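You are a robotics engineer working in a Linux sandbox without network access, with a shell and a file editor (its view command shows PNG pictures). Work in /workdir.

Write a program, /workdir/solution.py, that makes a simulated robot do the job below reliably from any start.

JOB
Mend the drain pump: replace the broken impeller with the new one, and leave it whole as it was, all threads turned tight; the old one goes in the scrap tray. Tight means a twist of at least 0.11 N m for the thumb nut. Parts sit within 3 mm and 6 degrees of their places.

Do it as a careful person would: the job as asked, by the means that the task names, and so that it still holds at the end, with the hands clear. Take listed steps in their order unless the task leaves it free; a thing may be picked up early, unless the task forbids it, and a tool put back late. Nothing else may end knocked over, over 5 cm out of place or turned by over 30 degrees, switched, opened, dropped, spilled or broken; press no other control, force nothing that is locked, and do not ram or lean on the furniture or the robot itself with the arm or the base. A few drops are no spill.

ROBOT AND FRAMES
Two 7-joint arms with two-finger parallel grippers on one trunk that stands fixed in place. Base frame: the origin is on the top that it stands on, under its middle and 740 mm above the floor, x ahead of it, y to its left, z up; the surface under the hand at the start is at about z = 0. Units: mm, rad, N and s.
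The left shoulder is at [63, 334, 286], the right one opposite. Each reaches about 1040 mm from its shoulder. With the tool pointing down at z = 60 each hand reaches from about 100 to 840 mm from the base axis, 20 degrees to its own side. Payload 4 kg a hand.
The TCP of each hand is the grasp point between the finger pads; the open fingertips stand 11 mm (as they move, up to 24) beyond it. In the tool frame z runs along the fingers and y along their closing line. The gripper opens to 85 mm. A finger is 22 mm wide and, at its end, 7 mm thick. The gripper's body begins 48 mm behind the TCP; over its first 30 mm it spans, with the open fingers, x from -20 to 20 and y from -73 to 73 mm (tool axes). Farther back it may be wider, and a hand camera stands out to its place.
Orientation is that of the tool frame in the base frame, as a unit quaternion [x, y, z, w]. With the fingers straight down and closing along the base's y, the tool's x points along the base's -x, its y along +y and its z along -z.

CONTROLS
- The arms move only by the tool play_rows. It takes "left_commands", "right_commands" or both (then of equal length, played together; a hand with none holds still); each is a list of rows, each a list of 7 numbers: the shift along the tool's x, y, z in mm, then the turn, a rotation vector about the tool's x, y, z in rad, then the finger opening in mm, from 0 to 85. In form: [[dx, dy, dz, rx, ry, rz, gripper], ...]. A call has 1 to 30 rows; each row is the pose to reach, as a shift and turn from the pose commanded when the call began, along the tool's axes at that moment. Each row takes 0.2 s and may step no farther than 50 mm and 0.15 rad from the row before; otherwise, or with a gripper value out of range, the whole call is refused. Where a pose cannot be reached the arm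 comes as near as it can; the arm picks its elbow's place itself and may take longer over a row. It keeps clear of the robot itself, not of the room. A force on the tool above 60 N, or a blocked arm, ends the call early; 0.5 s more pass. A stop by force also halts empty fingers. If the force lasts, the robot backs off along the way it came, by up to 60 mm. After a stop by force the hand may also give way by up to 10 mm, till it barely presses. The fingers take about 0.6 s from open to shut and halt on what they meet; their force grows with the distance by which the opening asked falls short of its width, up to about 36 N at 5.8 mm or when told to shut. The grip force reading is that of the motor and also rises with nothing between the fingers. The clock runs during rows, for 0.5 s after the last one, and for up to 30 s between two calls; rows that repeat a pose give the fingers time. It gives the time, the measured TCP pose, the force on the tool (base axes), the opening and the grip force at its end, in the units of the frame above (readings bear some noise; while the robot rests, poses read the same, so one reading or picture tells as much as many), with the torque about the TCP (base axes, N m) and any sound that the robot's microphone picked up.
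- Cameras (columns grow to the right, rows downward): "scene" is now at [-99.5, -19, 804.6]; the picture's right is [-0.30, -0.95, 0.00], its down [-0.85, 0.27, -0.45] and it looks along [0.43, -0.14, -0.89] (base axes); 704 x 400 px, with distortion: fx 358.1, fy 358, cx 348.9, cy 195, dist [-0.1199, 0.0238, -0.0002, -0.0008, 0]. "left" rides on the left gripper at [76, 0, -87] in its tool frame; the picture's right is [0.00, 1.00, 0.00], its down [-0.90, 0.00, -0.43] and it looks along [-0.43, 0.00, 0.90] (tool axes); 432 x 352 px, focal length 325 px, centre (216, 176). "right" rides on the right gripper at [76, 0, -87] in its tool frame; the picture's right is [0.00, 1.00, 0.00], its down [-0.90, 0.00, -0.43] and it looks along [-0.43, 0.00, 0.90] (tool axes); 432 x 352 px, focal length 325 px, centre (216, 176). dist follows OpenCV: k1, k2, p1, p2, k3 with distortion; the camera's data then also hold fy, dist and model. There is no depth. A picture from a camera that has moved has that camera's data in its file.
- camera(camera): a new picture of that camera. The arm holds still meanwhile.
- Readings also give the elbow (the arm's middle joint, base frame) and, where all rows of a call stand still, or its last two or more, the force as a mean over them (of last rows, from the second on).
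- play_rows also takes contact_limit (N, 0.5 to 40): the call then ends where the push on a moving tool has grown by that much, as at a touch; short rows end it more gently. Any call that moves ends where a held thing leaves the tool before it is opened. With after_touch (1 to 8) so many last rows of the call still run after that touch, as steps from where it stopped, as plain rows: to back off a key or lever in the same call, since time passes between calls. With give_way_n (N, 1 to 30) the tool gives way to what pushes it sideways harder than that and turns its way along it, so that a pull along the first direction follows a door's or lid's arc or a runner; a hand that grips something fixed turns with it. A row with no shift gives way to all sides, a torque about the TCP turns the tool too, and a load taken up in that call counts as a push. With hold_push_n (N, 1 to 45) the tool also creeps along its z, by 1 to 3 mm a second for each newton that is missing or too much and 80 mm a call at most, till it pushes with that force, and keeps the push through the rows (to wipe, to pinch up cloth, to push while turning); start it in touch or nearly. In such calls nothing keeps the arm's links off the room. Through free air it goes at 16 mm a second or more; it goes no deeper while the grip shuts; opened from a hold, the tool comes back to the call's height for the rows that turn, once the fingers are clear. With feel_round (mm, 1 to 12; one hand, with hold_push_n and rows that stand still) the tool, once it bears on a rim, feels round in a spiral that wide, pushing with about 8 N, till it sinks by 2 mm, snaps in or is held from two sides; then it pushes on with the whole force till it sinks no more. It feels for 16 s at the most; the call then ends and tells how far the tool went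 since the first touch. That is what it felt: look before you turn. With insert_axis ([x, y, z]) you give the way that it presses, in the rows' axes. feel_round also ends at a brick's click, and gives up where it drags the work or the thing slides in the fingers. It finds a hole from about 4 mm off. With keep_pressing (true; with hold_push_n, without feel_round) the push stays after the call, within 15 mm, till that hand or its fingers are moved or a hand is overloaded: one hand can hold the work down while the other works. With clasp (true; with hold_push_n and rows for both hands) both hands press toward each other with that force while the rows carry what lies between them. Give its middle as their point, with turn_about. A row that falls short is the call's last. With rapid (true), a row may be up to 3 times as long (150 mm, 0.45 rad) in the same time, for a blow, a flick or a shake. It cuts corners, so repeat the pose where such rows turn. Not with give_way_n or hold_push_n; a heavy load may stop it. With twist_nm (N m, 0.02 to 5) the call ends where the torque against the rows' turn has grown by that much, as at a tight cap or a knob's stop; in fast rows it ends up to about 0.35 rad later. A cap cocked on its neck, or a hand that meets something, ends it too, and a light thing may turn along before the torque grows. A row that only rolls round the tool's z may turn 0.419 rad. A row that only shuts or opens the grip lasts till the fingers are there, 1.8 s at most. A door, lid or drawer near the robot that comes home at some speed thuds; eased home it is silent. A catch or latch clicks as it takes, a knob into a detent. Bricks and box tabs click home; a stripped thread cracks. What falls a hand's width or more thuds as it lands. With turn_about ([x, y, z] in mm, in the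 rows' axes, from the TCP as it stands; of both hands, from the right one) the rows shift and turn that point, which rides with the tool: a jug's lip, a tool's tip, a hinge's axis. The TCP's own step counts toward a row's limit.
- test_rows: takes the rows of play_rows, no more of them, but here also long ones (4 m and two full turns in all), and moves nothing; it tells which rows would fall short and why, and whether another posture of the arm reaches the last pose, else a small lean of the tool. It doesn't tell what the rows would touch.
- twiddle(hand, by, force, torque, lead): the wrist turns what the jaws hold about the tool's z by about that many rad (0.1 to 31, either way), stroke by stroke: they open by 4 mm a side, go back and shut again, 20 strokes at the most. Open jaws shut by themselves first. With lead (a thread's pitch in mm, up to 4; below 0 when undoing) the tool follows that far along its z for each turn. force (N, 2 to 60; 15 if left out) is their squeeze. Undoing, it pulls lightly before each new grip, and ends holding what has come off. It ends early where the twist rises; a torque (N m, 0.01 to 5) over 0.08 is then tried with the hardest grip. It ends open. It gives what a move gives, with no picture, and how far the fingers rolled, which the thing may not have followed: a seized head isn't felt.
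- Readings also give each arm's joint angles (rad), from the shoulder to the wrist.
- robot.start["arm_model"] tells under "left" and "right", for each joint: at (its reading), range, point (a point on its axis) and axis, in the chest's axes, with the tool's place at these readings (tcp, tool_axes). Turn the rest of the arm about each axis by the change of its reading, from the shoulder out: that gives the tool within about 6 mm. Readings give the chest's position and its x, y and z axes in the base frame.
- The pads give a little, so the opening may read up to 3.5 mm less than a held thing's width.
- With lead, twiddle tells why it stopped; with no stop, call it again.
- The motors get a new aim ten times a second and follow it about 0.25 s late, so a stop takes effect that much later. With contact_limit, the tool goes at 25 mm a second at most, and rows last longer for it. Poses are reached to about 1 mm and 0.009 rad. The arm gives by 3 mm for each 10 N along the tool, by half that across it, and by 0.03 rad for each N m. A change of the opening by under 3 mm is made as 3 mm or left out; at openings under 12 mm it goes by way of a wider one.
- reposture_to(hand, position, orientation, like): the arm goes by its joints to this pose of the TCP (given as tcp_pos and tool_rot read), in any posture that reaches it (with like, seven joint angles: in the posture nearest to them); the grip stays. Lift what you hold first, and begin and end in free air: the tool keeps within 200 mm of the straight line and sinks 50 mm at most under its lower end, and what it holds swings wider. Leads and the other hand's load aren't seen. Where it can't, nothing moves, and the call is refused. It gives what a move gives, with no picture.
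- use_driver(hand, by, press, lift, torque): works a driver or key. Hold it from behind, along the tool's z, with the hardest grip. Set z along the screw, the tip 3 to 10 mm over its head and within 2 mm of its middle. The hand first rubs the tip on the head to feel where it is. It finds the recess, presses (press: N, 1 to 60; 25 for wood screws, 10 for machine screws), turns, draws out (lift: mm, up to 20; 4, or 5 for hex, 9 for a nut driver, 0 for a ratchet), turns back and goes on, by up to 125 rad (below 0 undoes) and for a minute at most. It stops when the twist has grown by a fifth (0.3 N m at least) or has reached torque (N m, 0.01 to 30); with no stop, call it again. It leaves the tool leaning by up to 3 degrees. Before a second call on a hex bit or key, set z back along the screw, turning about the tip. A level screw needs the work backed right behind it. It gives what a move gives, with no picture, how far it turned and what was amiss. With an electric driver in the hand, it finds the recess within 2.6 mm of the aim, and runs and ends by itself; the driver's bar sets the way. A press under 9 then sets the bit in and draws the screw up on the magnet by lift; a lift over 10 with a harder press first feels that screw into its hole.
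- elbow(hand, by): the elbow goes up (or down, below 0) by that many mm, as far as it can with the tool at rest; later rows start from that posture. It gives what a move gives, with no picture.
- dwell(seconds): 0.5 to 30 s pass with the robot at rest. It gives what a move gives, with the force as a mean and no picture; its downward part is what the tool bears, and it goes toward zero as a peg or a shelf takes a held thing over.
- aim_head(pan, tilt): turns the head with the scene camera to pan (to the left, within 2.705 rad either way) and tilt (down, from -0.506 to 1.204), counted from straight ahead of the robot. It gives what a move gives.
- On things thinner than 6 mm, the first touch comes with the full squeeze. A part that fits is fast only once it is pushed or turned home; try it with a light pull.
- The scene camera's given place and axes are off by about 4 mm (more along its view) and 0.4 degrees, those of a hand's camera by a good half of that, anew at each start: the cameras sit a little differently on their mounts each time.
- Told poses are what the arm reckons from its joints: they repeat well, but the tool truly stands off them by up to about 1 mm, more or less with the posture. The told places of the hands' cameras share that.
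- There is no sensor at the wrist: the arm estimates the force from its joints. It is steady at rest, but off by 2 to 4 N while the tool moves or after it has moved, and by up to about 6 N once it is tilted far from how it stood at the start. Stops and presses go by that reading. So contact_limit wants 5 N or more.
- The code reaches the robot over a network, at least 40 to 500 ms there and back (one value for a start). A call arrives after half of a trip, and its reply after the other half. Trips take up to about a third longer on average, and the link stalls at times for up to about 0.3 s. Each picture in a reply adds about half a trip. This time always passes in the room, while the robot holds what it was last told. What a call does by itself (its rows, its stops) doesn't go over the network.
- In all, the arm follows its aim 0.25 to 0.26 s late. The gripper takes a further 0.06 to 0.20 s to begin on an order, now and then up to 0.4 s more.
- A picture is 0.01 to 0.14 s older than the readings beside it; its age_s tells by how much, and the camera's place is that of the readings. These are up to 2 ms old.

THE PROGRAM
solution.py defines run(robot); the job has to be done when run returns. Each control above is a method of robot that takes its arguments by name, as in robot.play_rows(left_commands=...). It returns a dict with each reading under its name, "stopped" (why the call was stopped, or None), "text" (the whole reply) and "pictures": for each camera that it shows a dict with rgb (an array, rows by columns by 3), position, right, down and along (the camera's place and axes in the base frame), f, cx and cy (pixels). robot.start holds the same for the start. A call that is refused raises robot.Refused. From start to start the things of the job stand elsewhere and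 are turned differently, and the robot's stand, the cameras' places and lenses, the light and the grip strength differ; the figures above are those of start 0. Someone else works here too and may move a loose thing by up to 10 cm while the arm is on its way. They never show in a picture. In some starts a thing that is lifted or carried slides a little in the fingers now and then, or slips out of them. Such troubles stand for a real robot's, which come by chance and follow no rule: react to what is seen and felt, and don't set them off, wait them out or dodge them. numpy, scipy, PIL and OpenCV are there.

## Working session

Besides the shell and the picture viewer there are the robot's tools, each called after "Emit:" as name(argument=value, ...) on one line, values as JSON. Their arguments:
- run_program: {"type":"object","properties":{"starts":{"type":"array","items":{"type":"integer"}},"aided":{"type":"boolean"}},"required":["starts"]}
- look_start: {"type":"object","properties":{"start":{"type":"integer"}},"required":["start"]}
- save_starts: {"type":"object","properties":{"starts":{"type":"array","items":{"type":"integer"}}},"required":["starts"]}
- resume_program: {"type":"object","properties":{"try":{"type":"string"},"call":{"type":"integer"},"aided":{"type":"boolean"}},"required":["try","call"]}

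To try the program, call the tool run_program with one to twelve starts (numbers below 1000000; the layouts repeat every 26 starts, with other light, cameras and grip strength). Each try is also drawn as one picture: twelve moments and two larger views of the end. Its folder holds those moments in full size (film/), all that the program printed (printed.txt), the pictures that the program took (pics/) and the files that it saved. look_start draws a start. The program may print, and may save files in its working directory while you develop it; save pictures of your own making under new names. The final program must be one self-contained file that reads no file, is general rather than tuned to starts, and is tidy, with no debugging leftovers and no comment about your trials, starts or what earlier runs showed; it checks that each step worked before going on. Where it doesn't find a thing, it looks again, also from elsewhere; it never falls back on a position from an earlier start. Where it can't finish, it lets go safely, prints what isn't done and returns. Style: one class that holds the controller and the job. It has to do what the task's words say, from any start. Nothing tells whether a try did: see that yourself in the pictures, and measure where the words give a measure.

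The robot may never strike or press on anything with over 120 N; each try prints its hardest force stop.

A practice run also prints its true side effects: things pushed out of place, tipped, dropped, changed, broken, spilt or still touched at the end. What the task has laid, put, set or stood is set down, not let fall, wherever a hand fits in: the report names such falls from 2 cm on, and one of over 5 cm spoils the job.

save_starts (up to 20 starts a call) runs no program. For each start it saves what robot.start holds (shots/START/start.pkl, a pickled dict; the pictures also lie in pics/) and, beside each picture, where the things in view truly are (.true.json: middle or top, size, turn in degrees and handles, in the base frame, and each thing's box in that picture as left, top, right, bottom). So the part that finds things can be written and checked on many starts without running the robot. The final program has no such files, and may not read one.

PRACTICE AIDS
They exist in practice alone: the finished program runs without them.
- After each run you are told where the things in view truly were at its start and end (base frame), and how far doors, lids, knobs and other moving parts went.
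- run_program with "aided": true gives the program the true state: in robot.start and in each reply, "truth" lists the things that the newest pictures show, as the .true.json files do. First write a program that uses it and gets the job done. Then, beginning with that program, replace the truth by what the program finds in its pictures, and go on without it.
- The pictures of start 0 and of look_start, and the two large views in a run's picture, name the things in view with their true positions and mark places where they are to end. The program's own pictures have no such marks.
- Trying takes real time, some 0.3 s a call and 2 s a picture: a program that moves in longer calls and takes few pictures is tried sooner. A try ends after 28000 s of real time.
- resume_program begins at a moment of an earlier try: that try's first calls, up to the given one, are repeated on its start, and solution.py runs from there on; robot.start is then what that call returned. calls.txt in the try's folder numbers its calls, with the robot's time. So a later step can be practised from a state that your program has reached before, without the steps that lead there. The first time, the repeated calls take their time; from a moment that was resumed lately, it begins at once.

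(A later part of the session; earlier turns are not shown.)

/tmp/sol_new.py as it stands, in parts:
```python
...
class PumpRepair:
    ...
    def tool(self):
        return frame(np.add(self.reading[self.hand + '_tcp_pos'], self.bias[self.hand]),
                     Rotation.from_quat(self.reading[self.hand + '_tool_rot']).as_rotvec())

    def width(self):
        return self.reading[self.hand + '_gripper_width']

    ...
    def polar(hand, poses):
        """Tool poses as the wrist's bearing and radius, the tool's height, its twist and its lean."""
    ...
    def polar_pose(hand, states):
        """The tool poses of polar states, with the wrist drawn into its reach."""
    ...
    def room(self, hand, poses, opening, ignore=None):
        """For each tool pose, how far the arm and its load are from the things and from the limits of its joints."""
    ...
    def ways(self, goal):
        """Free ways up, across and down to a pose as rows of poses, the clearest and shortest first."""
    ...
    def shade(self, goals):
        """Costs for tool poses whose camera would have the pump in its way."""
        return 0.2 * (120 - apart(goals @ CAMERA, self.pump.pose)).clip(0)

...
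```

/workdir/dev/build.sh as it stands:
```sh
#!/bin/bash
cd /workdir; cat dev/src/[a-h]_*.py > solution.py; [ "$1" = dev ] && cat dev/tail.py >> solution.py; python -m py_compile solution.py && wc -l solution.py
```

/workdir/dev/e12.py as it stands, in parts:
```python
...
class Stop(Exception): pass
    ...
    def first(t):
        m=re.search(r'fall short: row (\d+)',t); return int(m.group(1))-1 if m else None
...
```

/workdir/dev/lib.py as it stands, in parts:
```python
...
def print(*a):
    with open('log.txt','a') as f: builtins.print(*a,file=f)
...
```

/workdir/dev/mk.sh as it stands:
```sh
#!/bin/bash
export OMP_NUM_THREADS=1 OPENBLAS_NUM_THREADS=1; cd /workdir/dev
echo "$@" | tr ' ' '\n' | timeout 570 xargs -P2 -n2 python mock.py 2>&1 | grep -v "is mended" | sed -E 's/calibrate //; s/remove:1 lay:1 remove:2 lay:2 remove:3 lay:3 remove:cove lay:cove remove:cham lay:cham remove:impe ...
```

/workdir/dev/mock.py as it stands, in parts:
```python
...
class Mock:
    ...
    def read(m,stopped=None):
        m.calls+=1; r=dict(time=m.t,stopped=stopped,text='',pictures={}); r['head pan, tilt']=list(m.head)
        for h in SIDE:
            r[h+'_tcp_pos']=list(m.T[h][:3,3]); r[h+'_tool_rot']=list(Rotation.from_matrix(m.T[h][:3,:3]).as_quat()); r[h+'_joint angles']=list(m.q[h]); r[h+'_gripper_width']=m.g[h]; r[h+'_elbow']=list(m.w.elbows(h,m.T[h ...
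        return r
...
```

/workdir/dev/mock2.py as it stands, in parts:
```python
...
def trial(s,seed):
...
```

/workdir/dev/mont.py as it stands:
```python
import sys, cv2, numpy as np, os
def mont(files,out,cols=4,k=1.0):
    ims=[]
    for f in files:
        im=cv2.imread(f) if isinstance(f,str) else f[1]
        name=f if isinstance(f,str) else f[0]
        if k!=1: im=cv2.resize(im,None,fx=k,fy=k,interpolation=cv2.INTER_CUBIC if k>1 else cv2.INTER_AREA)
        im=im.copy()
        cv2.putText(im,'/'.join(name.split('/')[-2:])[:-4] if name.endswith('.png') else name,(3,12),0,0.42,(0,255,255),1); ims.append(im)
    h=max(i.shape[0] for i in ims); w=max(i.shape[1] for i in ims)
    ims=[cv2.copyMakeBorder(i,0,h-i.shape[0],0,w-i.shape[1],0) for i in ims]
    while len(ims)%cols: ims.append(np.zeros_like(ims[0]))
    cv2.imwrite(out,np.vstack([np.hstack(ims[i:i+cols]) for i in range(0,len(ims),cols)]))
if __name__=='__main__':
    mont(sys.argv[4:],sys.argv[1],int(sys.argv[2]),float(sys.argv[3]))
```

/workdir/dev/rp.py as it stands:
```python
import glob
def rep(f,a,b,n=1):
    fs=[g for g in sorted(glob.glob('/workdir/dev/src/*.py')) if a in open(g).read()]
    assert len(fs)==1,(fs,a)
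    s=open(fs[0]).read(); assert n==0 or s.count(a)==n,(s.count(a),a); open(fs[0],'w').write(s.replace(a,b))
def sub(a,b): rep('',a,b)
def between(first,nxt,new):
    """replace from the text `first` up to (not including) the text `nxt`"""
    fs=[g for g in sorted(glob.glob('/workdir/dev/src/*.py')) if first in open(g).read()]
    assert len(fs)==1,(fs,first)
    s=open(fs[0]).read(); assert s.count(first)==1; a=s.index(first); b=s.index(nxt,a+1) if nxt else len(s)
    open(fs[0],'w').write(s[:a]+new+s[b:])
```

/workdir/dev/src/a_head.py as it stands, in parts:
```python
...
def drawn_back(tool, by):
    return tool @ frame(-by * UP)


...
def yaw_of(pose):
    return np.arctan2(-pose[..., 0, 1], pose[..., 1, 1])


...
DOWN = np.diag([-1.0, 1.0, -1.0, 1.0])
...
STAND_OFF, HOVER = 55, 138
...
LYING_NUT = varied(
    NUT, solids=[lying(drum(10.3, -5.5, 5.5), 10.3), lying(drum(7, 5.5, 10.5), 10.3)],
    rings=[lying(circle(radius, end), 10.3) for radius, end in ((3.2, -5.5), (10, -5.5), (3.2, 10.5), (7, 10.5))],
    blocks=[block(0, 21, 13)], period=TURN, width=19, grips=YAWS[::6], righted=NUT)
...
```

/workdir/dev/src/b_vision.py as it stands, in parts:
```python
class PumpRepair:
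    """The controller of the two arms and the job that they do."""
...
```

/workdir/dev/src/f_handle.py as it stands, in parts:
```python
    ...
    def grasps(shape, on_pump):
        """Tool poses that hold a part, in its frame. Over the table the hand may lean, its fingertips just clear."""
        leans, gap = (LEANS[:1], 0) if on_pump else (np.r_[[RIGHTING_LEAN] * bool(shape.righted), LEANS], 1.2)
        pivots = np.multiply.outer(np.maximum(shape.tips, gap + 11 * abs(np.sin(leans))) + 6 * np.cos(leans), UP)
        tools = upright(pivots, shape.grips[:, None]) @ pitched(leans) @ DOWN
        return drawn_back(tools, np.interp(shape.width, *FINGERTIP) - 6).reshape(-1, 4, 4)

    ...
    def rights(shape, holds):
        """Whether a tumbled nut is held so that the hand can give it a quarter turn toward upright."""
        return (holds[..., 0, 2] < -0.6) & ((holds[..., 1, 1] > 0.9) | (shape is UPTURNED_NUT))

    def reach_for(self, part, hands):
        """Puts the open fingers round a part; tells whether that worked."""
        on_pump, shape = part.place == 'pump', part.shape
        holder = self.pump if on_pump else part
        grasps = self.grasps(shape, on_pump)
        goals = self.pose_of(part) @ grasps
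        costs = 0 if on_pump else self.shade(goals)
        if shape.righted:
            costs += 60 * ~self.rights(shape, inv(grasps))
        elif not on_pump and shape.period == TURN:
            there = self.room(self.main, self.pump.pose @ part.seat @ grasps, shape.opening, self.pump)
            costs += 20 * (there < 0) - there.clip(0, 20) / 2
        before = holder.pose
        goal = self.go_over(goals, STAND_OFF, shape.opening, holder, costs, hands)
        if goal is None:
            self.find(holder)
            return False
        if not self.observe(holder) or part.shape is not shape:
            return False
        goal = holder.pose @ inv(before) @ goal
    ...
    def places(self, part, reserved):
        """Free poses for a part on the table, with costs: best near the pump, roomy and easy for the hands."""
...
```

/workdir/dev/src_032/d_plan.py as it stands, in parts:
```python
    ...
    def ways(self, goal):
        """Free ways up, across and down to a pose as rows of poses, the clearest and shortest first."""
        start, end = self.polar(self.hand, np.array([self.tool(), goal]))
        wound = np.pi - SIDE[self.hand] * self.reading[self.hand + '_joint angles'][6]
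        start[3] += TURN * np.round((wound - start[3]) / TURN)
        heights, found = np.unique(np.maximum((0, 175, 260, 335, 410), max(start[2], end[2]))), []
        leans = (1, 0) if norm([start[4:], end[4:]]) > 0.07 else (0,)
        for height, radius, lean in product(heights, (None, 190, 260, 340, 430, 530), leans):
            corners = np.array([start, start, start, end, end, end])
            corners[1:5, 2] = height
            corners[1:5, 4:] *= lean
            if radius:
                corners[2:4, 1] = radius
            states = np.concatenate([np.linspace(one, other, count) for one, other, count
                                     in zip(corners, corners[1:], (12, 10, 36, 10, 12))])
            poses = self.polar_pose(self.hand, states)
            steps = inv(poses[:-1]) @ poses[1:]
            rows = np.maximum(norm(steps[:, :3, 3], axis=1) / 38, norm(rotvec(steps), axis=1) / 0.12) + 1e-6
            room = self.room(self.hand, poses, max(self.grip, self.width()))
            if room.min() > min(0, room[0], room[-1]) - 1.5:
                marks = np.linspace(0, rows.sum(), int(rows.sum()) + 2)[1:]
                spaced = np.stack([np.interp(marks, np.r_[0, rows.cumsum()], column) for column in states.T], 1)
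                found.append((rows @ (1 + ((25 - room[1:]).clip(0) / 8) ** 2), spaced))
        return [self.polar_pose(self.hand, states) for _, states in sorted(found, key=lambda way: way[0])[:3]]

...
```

```bash
cd /workdir/dev; cat > t28.py <<'E'
import mock2
from mock2 import *
pp=lambda T:'(%.0f %.0f %.0f y%.0f lean%.0f)'%(*T[:3,3],np.degrees(yaw_of(T)),np.degrees(np.arcsin(T[2,0])))
orig=PumpRepair.travel
def travel(self,goal,*beyond):
    at=self.tool(); r=orig(self,goal,*beyond)
    if not r:
        W=self.ways(goal); print('travel failed',self.hand,pp(at),'->',pp(goal),'ways',len(W),'polar',self.polar(self.hand,np.array([at,goal])).round(2).tolist(),'q7 %.2f'%self.reading[self.hand+'_joint angles'][6],'room',self.room(self.hand,np.array([at,goal]),self.grip).round(1),flush=True)
        if goal[2,3]>400:
            start,end=self.polar(self.hand,np.array([at,goal]))
            for lean in (1,0):
                c=np.array([start,start,end]); c[1,2]=420; c[1,4:]*=lean
                st=np.concatenate([np.linspace(c[0],c[1],12),np.linspace(c[1],c[2],12)]); P=self.polar_pose(self.hand,st); print(self.room(self.hand,P,max(self.grip,self.width())).round(0))
    return r
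PumpRepair.travel=travel
trial(4,0)
E
OMP_NUM_THREADS=1 timeout 400 python t28.py | cut -c1-260
```

```text
4 L [189. 404.] ok steps 7 sim 101 room 27 ['->L [134. 109.] 90', '->L [-135. -145.] 90', '->U [-362. -37.] 21', '->U [135. 110.] 0']
travel failed right (322 406 69 y135 lean-40) -> (-336 -64 75 y-45 lean29) ways 0 polar [[0.98, 717.73, 68.73, 1.37, 0.68, -0.14], [2.64, 331.36, 74.86, 2.86, -0.14, -0.49]] q7 -1.58 room [10.  31.3]
4 L [288. 440.] ok steps 3 sim 61 room 27 ['->U [ -0. 217.] 21', '->U [240. 350.] 0']
travel failed right (130 -7 419 y-102 lean0) -> (-181 -156 69 y15 lean-40) ways 0 polar [[1.36, 330.34, 418.9, 3.14, -0.0, -0.0], [2.87, 449.62, 68.86, 3.68, -0.36, 0.6]] q7 0.00 room [31.   8.4]
travel failed right (130 -7 419 y-102 lean0) -> (-135 -144 83 y15 lean0) ways 0 polar [[1.36, 330.34, 418.9, 3.14, -0.0, -0.0], [2.38, 269.66, 83.3, 4.17, 0.0, 0.0]] q7 0.00 room [31.  37.6]
travel failed right (130 -7 419 y-102 lean0) -> (-135 -144 83 y-165 lean0) ways 0 polar [[1.36, 330.34, 418.9, 3.14, -0.0, -0.0], [2.38, 269.66, 83.3, 1.02, 0.0, 0.0]] q7 0.00 room [31.  28.2]
travel failed right (130 -7 419 y-102 lean0) -> (-135 -144 83 y-75 lean0) ways 0 polar [[1.36, 330.34, 418.9, 3.14, -0.0, -0.0], [2.38, 269.66, 83.3, 2.59, 0.0, 0.0]] q7 0.00 room [31.  10.8]
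travel failed right (130 -7 419 y-102 lean0) -> (-145 -147 83 y15 lean-8) ways 0 polar [[1.36, 330.34, 418.9, 3.14, -0.0, -0.0], [2.53, 300.8, 82.53, 4.01, -0.11, 0.09]] q7 0.00 room [31.  38.5]
travel failed right (130 -7 419 y-102 lean0) -> (-125 -141 83 y-165 lean-8) ways 0 polar [[1.36, 330.34, 418.9, 3.14, -0.0, -0.0], [2.19, 246.21, 82.53, 1.21, 0.13, -0.05]] q7 0.00 room [31. 21.]
travel failed right (130 -7 419 y-102 lean0) -> (-153 -149 81 y15 lean-15) ways 0 polar [[1.36, 330.34, 418.9, 3.14, -0.0, -0.0], [2.64, 332.1, 80.6, 3.91, -0.18, 0.19]] q7 0.00 room [31.  31.3]
travel failed right (130 -7 419 y-102 lean0) -> (-162 -151 79 y15 lean-22) ways 0 polar [[1.36, 330.34, 418.9, 3.14, -0.0, -0.0], [2.72, 365.31, 78.66, 3.82, -0.24, 0.3]] q7 0.00 room [31.  22.8]
travel failed right (130 -7 419 y-102 lean0) -> (-125 -141 83 y15 lean8) ways 0 polar [[1.36, 330.34, 418.9, 3.14, -0.0, -0.0], [2.19, 246.21, 82.53, 4.35, 0.13, -0.05]] q7 0.00 room [31. 21.]
travel failed right (130 -7 419 y-102 lean0) -> (-169 -153 76 y15 lean-29) ways 0 polar [[1.36, 330.34, 418.9, 3.14, -0.0, -0.0], [2.79, 398.92, 75.72, 3.76, -0.29, 0.41]] q7 0.00 room [31.  16.2]
travel failed right (130 -7 419 y-102 lean0) -> (-181 -156 69 y15 lean-40) ways 0 polar [[1.36, 330.34, 418.9, 3.14, -0.0, -0.0], [2.86, 450.37, 68.86, 3.68, -0.36, 0.6]] q7 0.00 room [31.   8.6]
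travel failed right (130 -7 419 y-102 lean0) -> (-135 -144 83 y15 lean0) ways 0 polar [[1.36, 330.34, 418.9, 3.14, -0.0, -0.0], [2.38, 269.42, 83.3, 4.16, 0.0, 0.0]] q7 0.00 room [31.  37.8]
travel failed right (130 -7 419 y-102 lean0) -> (-135 -144 83 y-165 lean0) ways 0 polar [[1.36, 330.34, 418.9, 3.14, -0.0, -0.0], [2.38, 269.42, 83.3, 1.02, 0.0, 0.0]] q7 0.00 room [31.  27.5]
travel failed right (130 -7 419 y-102 lean0) -> (-135 -144 83 y-75 lean0) ways 0 polar [[1.36, 330.34, 418.9, 3.14, -0.0, -0.0], [2.38, 269.42, 83.3, 2.59, 0.0, 0.0]] q7 0.00 room [31.  11.1]
travel failed right (130 -7 419 y-102 lean0) -> (-145 -147 83 y15 lean-8) ways 0 polar [[1.36, 330.34, 418.9, 3.14, -0.0, -0.0], [2.53, 300.88, 82.53, 4.01, -0.11, 0.09]] q7 0.00 room [31.  38.5]
travel failed right (130 -7 419 y-102 lean0) -> (-125 -142 83 y-165 lean-8) ways 0 polar [[1.36, 330.34, 418.9, 3.14, -0.0, -0.0], [2.2, 245.6, 82.53, 1.2, 0.13, -0.05]] q7 0.00 room [31.  20.4]
travel failed right (130 -7 419 y-102 lean0) -> (-153 -149 81 y15 lean-15) ways 0 polar [[1.36, 330.34, 418.9, 3.14, -0.0, -0.0], [2.64, 332.39, 80.6, 3.9, -0.18, 0.19]] q7 0.00 room [31.  31.3]
travel failed right (130 -7 419 y-102 lean0) -> (-162 -151 79 y15 lean-22) ways 0 polar [[1.36, 330.34, 418.9, 3.14, -0.0, -0.0], [2.72, 365.77, 78.66, 3.82, -0.24, 0.3]] q7 0.00 room [31. 23.]
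travel failed right (130 -7 419 y-102 lean0) -> (-125 -142 83 y15 lean8) ways 0 polar [[1.36, 330.34, 418.9, 3.14, -0.0, -0.0], [2.2, 245.6, 82.53, 4.34, 0.13, -0.05]] q7 0.00 room [31.  20.4]
travel failed right (130 -7 419 y-102 lean0) -> (-169 -153 76 y15 lean-29) ways 0 polar [[1.36, 330.34, 418.9, 3.14, -0.0, -0.0], [2.79, 399.52, 75.72, 3.75, -0.29, 0.41]] q7 0.00 room [31.  16.3]
travel failed right (130 -7 419 y-102 lean0) -> (-182 -144 69 y0 lean-40) ways 0 polar [[1.36, 330.34, 418.9, 3.14, -0.0, -0.0], [2.75, 477.97, 68.86, 3.55, -0.27, 0.64]] q7 0.00 room [31.  20.4]
travel failed right (130 -7 419 y-102 lean0) -> (-135 -144 83 y0 lean0) ways 0 polar [[1.36, 330.34, 418.9, 3.14, -0.0, -0.0], [2.38, 269.67, 83.3, 3.91, 0.0, 0.0]] q7 0.00 room [31. 36.]
travel failed right (130 -7 419 y-102 lean0) -> (-135 -144 83 y-90 lean0) ways 0 polar [[1.36, 330.34, 418.9, 3.14, -0.0, -0.0], [2.38, 269.67, 83.3, 2.34, 0.0, 0.0]] q7 0.00 room [31.  10.8]
travel failed right (130 -7 419 y-102 lean0) -> (-135 -144 83 y90 lean0) ways 0 polar [[1.36, 330.34, 418.9, 3.14, -0.0, -0.0], [2.38, 269.67, 83.3, 5.48, 0.0, 0.0]] q7 0.00 room [31.  6.]
travel failed right (130 -7 419 y-102 lean0) -> (-135 -144 83 y-180 lean0) ways 0 polar [[1.36, 330.34, 418.9, 3.14, -0.0, -0.0], [2.38, 269.67, 83.3, 0.77, 0.0, 0.0]] q7 0.00 room [31.   2.8]
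travel failed right (130 -7 419 y-102 lean0) -> (-145 -144 83 y0 lean-8) ways 0 polar [[1.36, 330.34, 418.9, 3.14, -0.0, -0.0], [2.5, 310.13, 82.53, 3.79, -0.08, 0.11]] q7 0.00 room [31.  36.1]
travel failed right (130 -7 419 y-102 lean0) -> (-154 -144 81 y0 lean-15) ways 0 polar [[1.36, 330.34, 418.9, 3.14, -0.0, -0.0], [2.58, 347.68, 80.6, 3.71, -0.14, 0.22]] q7 0.00 room [31.  36.3]
travel failed right (130 -7 419 y-102 lean0) -> (-162 -144 79 y0 lean-22) ways 0 polar [[1.36, 330.34, 418.9, 3.14, -0.0, -0.0], [2.64, 385.71, 78.66, 3.65, -0.19, 0.34]] q7 0.00 room [31.  30.9]
travel failed right (130 -7 419 y-102 lean0) -> (-171 -144 76 y0 lean-29) ways 0 polar [[1.36, 330.34, 418.9, 3.14, -0.0, -0.0], [2.69, 423.05, 75.72, 3.6, -0.22, 0.45]] q7 0.00 room [31. 26.]
travel failed left (290 -170 76 y45 lean-29) -> (328 138 420 y144 lean0) ways 0 polar [[-1.37, 618.46, 75.74, 2.15, 0.42, 0.28], [-0.62, 330.0, 420.0, 3.14, 0.0, 0.0]] q7 0.81 room [23.  30.5]
[ 23.  32.  47.  32.  23.  19.   3.  -4.  -5.  -6. -12. -16. -16. -15. -12.  -4.   2.   7.  12.  16.  20.  24.  27.  30.]
[23. 36. 49. 47. 32.  5. -4. -4. -5.  7.  5.  2.  2.  2.  2.  6. 13. 18. 22. 25. 27. 29. 30. 30.]
4 D [-21. 290.] FAIL the left arm cannot make way steps 8 sim 208 room 27 ['->L [-139. -146.] 111', '->L [-135. -145.] 90', '->L [-135. -145.] 90', '->L [ 314. -146.] 90']
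```

```bash
cd /workdir/dev; python - <<'E'
from rp import *
sub('''        heights, found = np.unique(np.maximum((0, 175, 260, 335, 410), max(start[2], end[2]))), []
''','''        low, high = sorted((start[2], end[2]))
        heights, found = sorted({high, *(height for height in (175, 260, 335, 410) if height > low)}), []
''')
sub('''                found.append((rows @ (1 + ((25 - room[1:]).clip(0) / 8) ** 2), spaced))
''','''                found.append((rows @ (1 + ((25 - room[1:]).clip(0) / 8) ** 2) + 500 * (height < high), spaced))
''')
sub('''"""Free ways up, across and down to a pose as rows of poses, the clearest and shortest first."""''','''"""Free ways up, across and down to a pose as rows of poses; high, clear and short ones come first."""''')
E
sed -n 6,14p tv.py; cat src/[a-h]_*.py | awk 'length>120{print FILENAME": "FNR": "length}'
export OMP_NUM_THREADS=1 OPENBLAS_NUM_THREADS=1; (timeout 560 python mock2.py 4 6 30 9 17 > m21.txt 2>&1 &) ; timeout 560 python mock2.py 32 13 20 24 2 > m6.txt 2>&1; sleep 5; cut -c1-220 m21.txt m6.txt
```

```text
src=''.join(open(f).read() for f in sorted(glob.glob('/workdir/dev/src/[a-h]_*.py')))
exec(compile(src,'sol','exec'))
def tpose(o):
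    a=np.radians(o['yaw']+90); c=np.array((o.get('centre') or o['top'])[:2])
    if o['name']=='inlet cover': c=c-14.4*np.array([np.cos(a),np.sin(a)])
    return upright((*c,o['foot_top_z'][0] if 'foot_top_z' in o else 0),a)
def tr(T,name): return [tpose(o) for o in T if o['name']==name and ('centre' in o or 'top' in o)]
def err(P,Q,period=2*np.pi): 
    period=period or 1e-9
4 L [189. 404.] ok steps 7 sim 101 room 27 ['->L [134. 109.] 90', '->L [-135. -145.] 90', '->U [-362. -37.] 21', '->U [135. 110.] 0']
4 L [288. 440.] ok steps 3 sim 61 room 27 ['->U [ -0. 217.] 21', '->U [240. 350.] 0']
4 D [-21. 290.] ok steps 7 sim 168 room 15 ['->L [-139. -146.] 111', '->L [-135. -145.] 90', '->U [-361. -39.] 21', '->U [-135. -175.] 0']
6 L [207. -49.] ok steps 3 sim 42 room 25 ['->U [ 286. -161.] 21', '->U [ 300. -175.] 0']
6 L [ 243. -100.] ok steps 5 sim 62 room 25 ['->L [134. -25.] 90', '->U [ 364. -221.] 21', '->U [135. -25.] 0']
6 D [ 369. -220.] ok steps 9 sim 102 room 22 ['->D [135. 50.] 180', '->L [ 378. -237.] 111', '->L [135. 50.] 90', '->U [ 363. -221.] 21', '->U [135. 50.] 0']
4 L [174. 386.] ok steps 7 sim 102 room 26 ['->L [135. 110.] 90', '->L [-135. -145.] 90', '->U [-361. -39.] 21', '->U [135. 109.] 0']
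4 L [252. 446.] ok steps 7 sim 86 room 17 ['->L [314. 275.] 90', '->L [ 299. -145.] 90', '->U [315. 276.] 21', '->U [315. 275.] 0']
4 D [-18. 125.] ok steps 9 sim 116 room 11 ['->L [-15. 234.] 111', '->L [ 90. -85.] 90', '->L [-180. -160.] 90', '->U [-361. -38.] 21', '->U [105. -85.] 0']
9 L [  24. -127.] ok steps 5 sim 59 room 50 ['->L [255. 110.] 90', '->U [511. 20.] 21', '->U [239. 110.] 0']
9 L [264.  -1.] ok steps 5 sim 70 room 18 ['->L [420. 20.] 90', '->U [511. 19.] 21', '->U [420. -11.] 0']
9 D [213. -91.] ok steps 7 sim 89 room 16 ['->D [375. 65.] 180', '->L [540. 46.] 111', '->U [513. 18.] 21', '->U [345. 80.] 0']
17 L [297. 383.] ok steps 5 sim 77 room 43 ['->L [ 15. 140.] 90', '->U [ 15. 202.] 21', '->U [180. -85.] 0']
17 L [333. 290.] ok steps 5 sim 75 room 31 ['->L [ 15. 139.] 90', '->U [ 14. 202.] 21', '->U [105. 80.] 0']
17 D [-51. 161.] ok steps 7 sim 106 room 13 ['->L [ 14. 204.] 111', '->L [ 225. -115.] 90', '->U [ 14. 201.] 21', '->U [ 15. 140.] 0']
6 L [ 258. -436.] ok steps 7 sim 79 room 28 ['->L [ 360. -219.] 90', '->L [149. 5.] 90', '->U [ 301. -177.] 21', '->U [ 300. -175.] 0']
6 L [ 414. -328.] ok steps 5 sim 68 room 28 ['->L [150. 4.] 90', '->U [ 272. -149.] 21', '->U [135. -25.] 0']
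6 D [ 93. -40.] ok steps 7 sim 82 room 27 ['->L [ 364. -219.] 111', '->L [135. 50.] 90', '->U [ 272. -149.] 21', '->U [135. 50.] 0']
13 L [288. -19.] ok steps 5 sim 64 room 99 ['->L [255. -70.] 90', '->U [ 304. -220.] 21', '->U [255. -70.] 0']
13 L [279. -13.] ok steps 5 sim 66 room 99 ['->L [240. -10.] 90', '->U [ 300. -237.] 21', '->U [240. -10.] 0']
13 D [ -27. -373.] ok steps 5 sim 110 room 31 ['->L [301. 188.] 111', '->U [ 302. -237.] 21', '->U [135. 65.] 0']
20 L [288. 206.] ok steps 3 sim 43 room 99 ['->U [256. 231.] 21', '->U [195. 261.] 0']
20 L [ 87. -82.] FAIL steps 19 sim 168 room 99 ['->L [270. 259.] 90', '->L [270. 260.] 90', '->L [270. 260.] 90', '->L [270. 261.] 90', '->L [270. 260.] 90', '->L [270. 260.] 90', '->L [270. 260.] 90']
20 D [297. 158.] ok steps 5 sim 63 room 99 ['->L [318. 185.] 111', '->U [317. 188.] 21', '->U [285. 95.] 0']
24 L [120. 410.] ok steps 5 sim 113 room 31 ['->L [256. 336.] 90', '->U [257. 143.] 21', '->U [300. 185.] 0']
24 L [90. 17.] ok steps 3 sim 47 room 31 ['->U [256. 141.] 21', '->U [ 30. 140.] 0']
24 D [78. 92.] ok steps 7 sim 86 room 30 ['->L [257. 143.] 111', '->L [135. -10.] 90', '->U [256. 142.] 21', '->U [255. 140.] 0']
2 L [ 351. -325.] ok steps 5 sim 60 room 38 ['->L [150. 5.] 90', '->U [ 316. -328.] 21', '->U [ 285. -325.] 0']
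2 L [114. -16.] ok steps 5 sim 67 room 38 ['->L [135. -10.] 90', '->U [ 376. -296.] 21', '->U [ 285. -130.] 0']
2 D [  24. -226.] ok steps 9 sim 109 room 38 ['->D [ 390. -295.] 180', '->L [ 375. -299.] 111', '->L [150. 5.] 90', '->U [ 376. -297.] 21', '->U [150. 5.] 0']
```

```bash
cd /workdir/dev; OMP_NUM_THREADS=1 V=2 timeout 300 python mock2.py 20 2>&1 | sed -n '/^20 L \[288/,$p' | head -60 | cut -c1-170
```

```text
20 L [288. 206.] ok steps 3 sim 43 room 99 ['->U [256. 231.] 21', '->U [195. 261.] 0']
    travel right (np.True_, '(69 -100 200 y-90 lean0)')
    go_over right (69 -100 200 y-90 lean0)
    recognise right (np.True_, 'L', '(87 -82 0 y27 lean0)', 'true', [('L', '(87 -82 0 y26 lean0)')])
    find right 
    travel right (np.True_, '(87 -82 83 y-153 lean0)')
    go_over right (87 -82 28 y-153 lean0)
    recognise right (np.True_, 'L', '(87 -82 0 y26 lean0)', 'true', [('L', '(87 -82 0 y26 lean0)')])
    reach_for right True
    take right True
    travel right (np.True_, '(270 260 83 y-165 lean-0)')
    go_over right (270 260 28 y-165 lean-0)
    lay right 
    travel right (np.True_, '(270 259 83 y-165 lean0)')
    go_over right (270 259 28 y-165 lean0)
    recognise right (np.True_, 'L', '(270 259 0 y15 lean0)', 'true', [('L', '(270 259 0 y15 lean0)')])
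    reach_for right True
    take right True
    travel right (np.True_, '(270 260 83 y-165 lean0)')
    go_over right (270 260 28 y-165 lean0)
    lay right 
    travel right (np.True_, '(270 260 83 y-165 lean0)')
    go_over right (270 260 28 y-165 lean0)
    recognise right (np.True_, 'L', '(270 260 0 y15 lean0)', 'true', [('L', '(270 260 0 y15 lean0)')])
    reach_for right True
    take right True
    travel right (np.True_, '(270 260 83 y-165 lean-0)')
    go_over right (270 260 28 y-165 lean-0)
    lay right 
    travel right (np.True_, '(270 260 83 y-165 lean0)')
    go_over right (270 260 28 y-165 lean0)
    recognise right (np.True_, 'L', '(270 260 0 y15 lean0)', 'true', [('L', '(270 260 0 y15 lean0)')])
    reach_for right True
    take right True
    travel right (np.True_, '(269 260 83 y-165 lean0)')
    go_over right (269 260 28 y-165 lean0)
    lay right 
    travel right (np.True_, '(270 261 83 y-165 lean0)')
    go_over right (270 261 28 y-165 lean0)
    recognise right (np.True_, 'L', '(270 261 0 y15 lean0)', 'true', [('L', '(270 261 0 y15 lean0)')])
    reach_for right True
    take right True
    travel right (np.True_, '(270 260 84 y-165 lean-0)')
    go_over right (270 260 29 y-165 lean-0)
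    lay right 
    travel right (np.True_, '(270 260 83 y-165 lean0)')
    go_over right (270 260 28 y-165 lean0)
    recognise right (np.True_, 'L', '(270 260 0 y15 lean0)', 'true', [('L', '(270 260 0 y15 lean0)')])
    reach_for right True
    take right True
    travel right (np.True_, '(269 260 83 y-165 lean0)')
    go_over right (269 260 28 y-165 lean0)
    lay right 
    travel right (np.True_, '(270 260 83 y-165 lean0)')
    go_over right (270 260 28 y-165 lean0)
    recognise right (np.True_, 'L', '(270 260 0 y15 lean0)', 'true', [('L', '(270 260 0 y15 lean0)')])
    reach_for right True
    take right True
    travel right (np.True_, '(270 260 83 y-165 lean0)')
    go_over right (270 260 28 y-165 lean0)
```

```bash
cd /workdir/dev; cat > t29.py <<'E'
import mock2
from mock2 import *
orig=PumpRepair.lay; n=[0]
def lay(self,part):
    if part.shape is LYING_NUT:
        poses,costs=self.places(part,[]); r=self.room(self.main,poses@self.grasps(part.shape,False)[0],31)
        print('lay: poses',len(poses),'with room',(r>=10).sum(),'best cost',costs.min().round(),'best with room',costs[r>=10].min().round() if (r>=10).any() else None, 'hold yaw %.0f'%np.degrees(yaw_of(part.hold@DOWN)))
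        G=poses@inv(part.hold); rr=np.minimum(self.room(self.hand,G,31),self.room(self.hand,drawn_back(G,55),31)); print('   both',((r>=10)&(rr>0)).sum(), costs[(r>=10)&(rr>0)].min() if ((r>=10)&(rr>0)).any() else None)
        n[0]+=1
        if n[0]>3: sys.exit()
    orig(self,part)
    if part.shape is LYING_NUT and part.pose is not None:
        g=part.pose@self.grasps(part.shape,False)[:1]; print('   laid',part.pose[:2,3].round(),'room',self.room(self.main,g,31,part),self.room(self.main,drawn_back(g,55),31,part),'shade',self.shade(g),'twist',self.polar(self.main,g)[:,3])
PumpRepair.lay=lay
trial(20,0)
E
OMP_NUM_THREADS=1 timeout 300 python t29.py
```

```text
20 L [288. 206.] ok steps 3 sim 43 room 99 ['->U [256. 231.] 21', '->U [195. 261.] 0']
lay: poses 3000 with room 1066 best cost -23.0 best with room -23.0 hold yaw 180
   both 705 -22.947254947459633
   laid [270. 259.] room [15.73] [-11.11] shade [4.64] twist [4.99]
lay: poses 3000 with room 1066 best cost -23.0 best with room -23.0 hold yaw 180
   both 705 -22.947254947459633
   laid [270. 260.] room [15.69] [-11.02] shade [4.64] twist [4.99]
lay: poses 3000 with room 1066 best cost -23.0 best with room -23.0 hold yaw -180
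   both 705 -22.947254947459633
   laid [270. 260.] room [16.1] [-10.3] shade [4.54] twist [4.98]
lay: poses 3000 with room 1066 best cost -23.0 best with room -23.0 hold yaw -180
   both 705 -22.947254947459633
```

```bash
cd /workdir/dev; python - <<'E'
from rp import *
sub('''        if shape.righted:
            costs += 60 * (self.room(self.main, poses @ self.grasps(shape, False)[0], shape.opening) < 10)
''','''        if shape.righted:
            righting = poses @ self.grasps(shape, False)[0]
            for tools in righting, drawn_back(righting, STAND_OFF):
                costs += 60 * (self.room(self.main, tools, shape.opening) < 10)
''')
sub('''costs += 60 * ~self.rights(shape, inv(grasps))''','''costs += 100 * ~self.rights(shape, inv(grasps))''')
E
export OMP_NUM_THREADS=1 OPENBLAS_NUM_THREADS=1; (timeout 280 python mock2.py 20 9 46 > m21.txt 2>&1 &) ; timeout 280 python mock2.py 33 11 21 > m6.txt 2>&1; sleep 8; cut -c1-200 m21.txt m6.txt
```

```text
20 L [288. 206.] ok steps 3 sim 43 room 99 ['->U [256. 231.] 21', '->U [195. 261.] 0']
20 L [ 87. -82.] ok steps 5 sim 68 room 99 ['->L [300. 259.] 90', '->U [284. 248.] 21', '->U [285. 95.] 0']
20 D [294. 194.] ok steps 5 sim 61 room 99 ['->L [318. 184.] 111', '->U [272. 261.] 21', '->U [270. 260.] 0']
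9 L [  24. -127.] ok steps 5 sim 59 room 50 ['->L [255. 110.] 90', '->U [511. 20.] 21', '->U [239. 110.] 0']
9 L [264.  -1.] ok steps 5 sim 70 room 40 ['->L [360. 80.] 90', '->U [511. 19.] 21', '->U [420. -11.] 0']
9 D [213. -91.] ok steps 7 sim 89 room 16 ['->D [375. 65.] 180', '->L [540. 46.] 111', '->U [513. 18.] 21', '->U [345. 80.] 0']
20 L [114. 257.] ok steps 6 sim 113 room 99 ['->L [287. 20.] 90', '->U [241. 248.] 21', '->U [195. 260.] 0']
20 L [276.  98.] ok steps 3 sim 42 room 99 ['->U [288. 262.] 21', '->U [270. 95.] 0']
20 D [126. 275.] ok steps 5 sim 62 room 99 ['->L [319. 170.] 111', '->U [287. 262.] 21', '->U [255. 35.] 0']
7 L [   6. -142.] ok steps 5 sim 70 room 57 ['->L [210. 139.] 90', '->U [257. 200.] 21', '->U [315. -10.] 0']
7 L [ 261. -202.] ok steps 5 sim 66 room 57 ['->L [210. 154.] 90', '->U [259. 201.] 21', '->U [211. 155.] 0']
7 D [ 180. -133.] ok steps 5 sim 63 room 31 ['->L [244. 215.] 111', '->U [302. 189.] 21', '->U [270. 170.] 0']
11 L [-93. 284.] ok steps 6 sim 113 room 17 ['->L [361. 227.] 90', '->U [210. 322.] 21', '->U [210. 320.] 0']
11 L [-96. 203.] ok steps 7 sim 87 room 17 ['->L [330. 290.] 90', '->L [330. 275.] 90', '->U [329. 278.] 21', '->U [330. 274.] 0']
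11 D [327. 206.] ok steps 7 sim 98 room 17 ['->L [193. 278.] 111', '->L [-165. -160.] 90', '->U [-392. -39.] 21', '->U [180. 275.] 0']
21 L [75. 62.] ok steps 3 sim 41 room 49 ['->U [376. 276.] 21', '->U [315. 199.] 0']
21 L [300. 284.] ok steps 5 sim 61 room 37 ['->L [405. 260.] 90', '->U [375. 277.] 21', '->U [135. 65.] 0']
21 D [378. 356.] ok steps 7 sim 89 room 30 ['->L [372. 262.] 111', '->L [135. -70.] 90', '->U [376. 276.] 21', '->U [375. 245.] 0']
```

```bash
cd /workdir/dev; ./mk.sh 0 4,,1 13,6 7,3,7 11 3,2,4
```

```text
0 OK sim 1425 real 66 calls 352 pics 84 minroom 41 lean 0  arcs [254, 254, 132] [] 
    use:left shift_pump:[ 0. 28.] .. discard pick pick install .. shift_pump:[ -0. -28.]
13 OK sim 1443 real 73 calls 364 pics 86 minroom 99 lean 22  arcs [254, 123, 254] ['1074 MOVED thumb nut 1 [ 204.89 -144.95]'] 
    use:left .. discard discard pick pick install lay pick install pick:cham install:cham pick:cove install:cove pick:3 install:3 pick:2 install:2 pick:1 pick:1 pick:1 install:1 shift_pump:[-0.  0.]
The inlet cover slipped from the fingers.
4 OK sim 1446 real 71 calls 360 pics 82 minroom 24 lean 0 ('right', array([315., 260.,  28.]), 787) arcs [254, 188, 127] ['620 SLIP inlet cover'] 
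    use:right remove:1 lay:1 remove:2 lay:2 remove:3 lay:3 remove:cove lay:cove recover find:cove remove:cham lay:cham remove discard discard pick install .. shift_pump:[-0. -0.]
The inlet cover slipped from the fingers.
7 OK sim 1405 real 70 calls 340 pics 82 minroom 43 lean 22  arcs [254, 254, 254] ['644 MOVED new impeller [-43.46  89.23]', '760 SLIP inlet cover'] 
    use:left .. discard discard pick pick pick use:right install lay pick use:left install pick:cham install:cham pick:cove recover find:cove pick:cove install:cove pick:3 install:3 pick:2 install:2 pick:1 install:1 shift_pump:[ 0. -0.]
11 OK sim 1426 real 69 calls 357 pics 83 minroom 32 lean 0  arcs [254, 124, 254] [] 
    use:right .. discard discard pick pick install .. shift_pump:[ 0. -0.]
The new impeller slipped from the fingers.
3 OK sim 1398 real 65 calls 335 pics 82 minroom 45 lean 29  arcs [254, 254, 254] ['682 SLIP new impeller'] 
    use:left .. discard discard discard pick pick recover find pick install lay pick install .. shift_pump:[ 0. -0.]
```

```bash
cd /workdir; pgrep -af "mock|t2[0-9].py"; dev/build.sh; rm -rf dev/src_034; cp -r dev/src dev/src_034; cp solution.py dev/solution_034.py; md5sum solution.py; awk 'length>120{print FNR": "length}' solution.py; python -m pyflakes solution.py 2>&1 | head; grep -n -i -E "truth|open\(|pickle|imwrite|log\.txt|debug|trial run|start [0-9]" solution.py; grep -n "^class \|^def run" solution.py; python - <<'E'
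import ast,re
src=open('/workdir/solution.py').read(); t=ast.parse(src)
names=[n.name for n in ast.walk(t) if isinstance(n,ast.FunctionDef)]+[x.id for n in t.body if isinstance(n,ast.Assign) for x in ast.walk(n.targets[0]) if isinstance(x,ast.Name)]
print('unused:',[n for n in names if len(re.findall(r'\b'+n+r'\b',src))<2])
E
```

```text
1347 solution.py
ed58dd80c7ed33d2ff26afc64f51a39f  solution.py
python3.13: No module named pyflakes
188:class PumpRepair:
1346:def run(robot):
unused: ['__init__']
```

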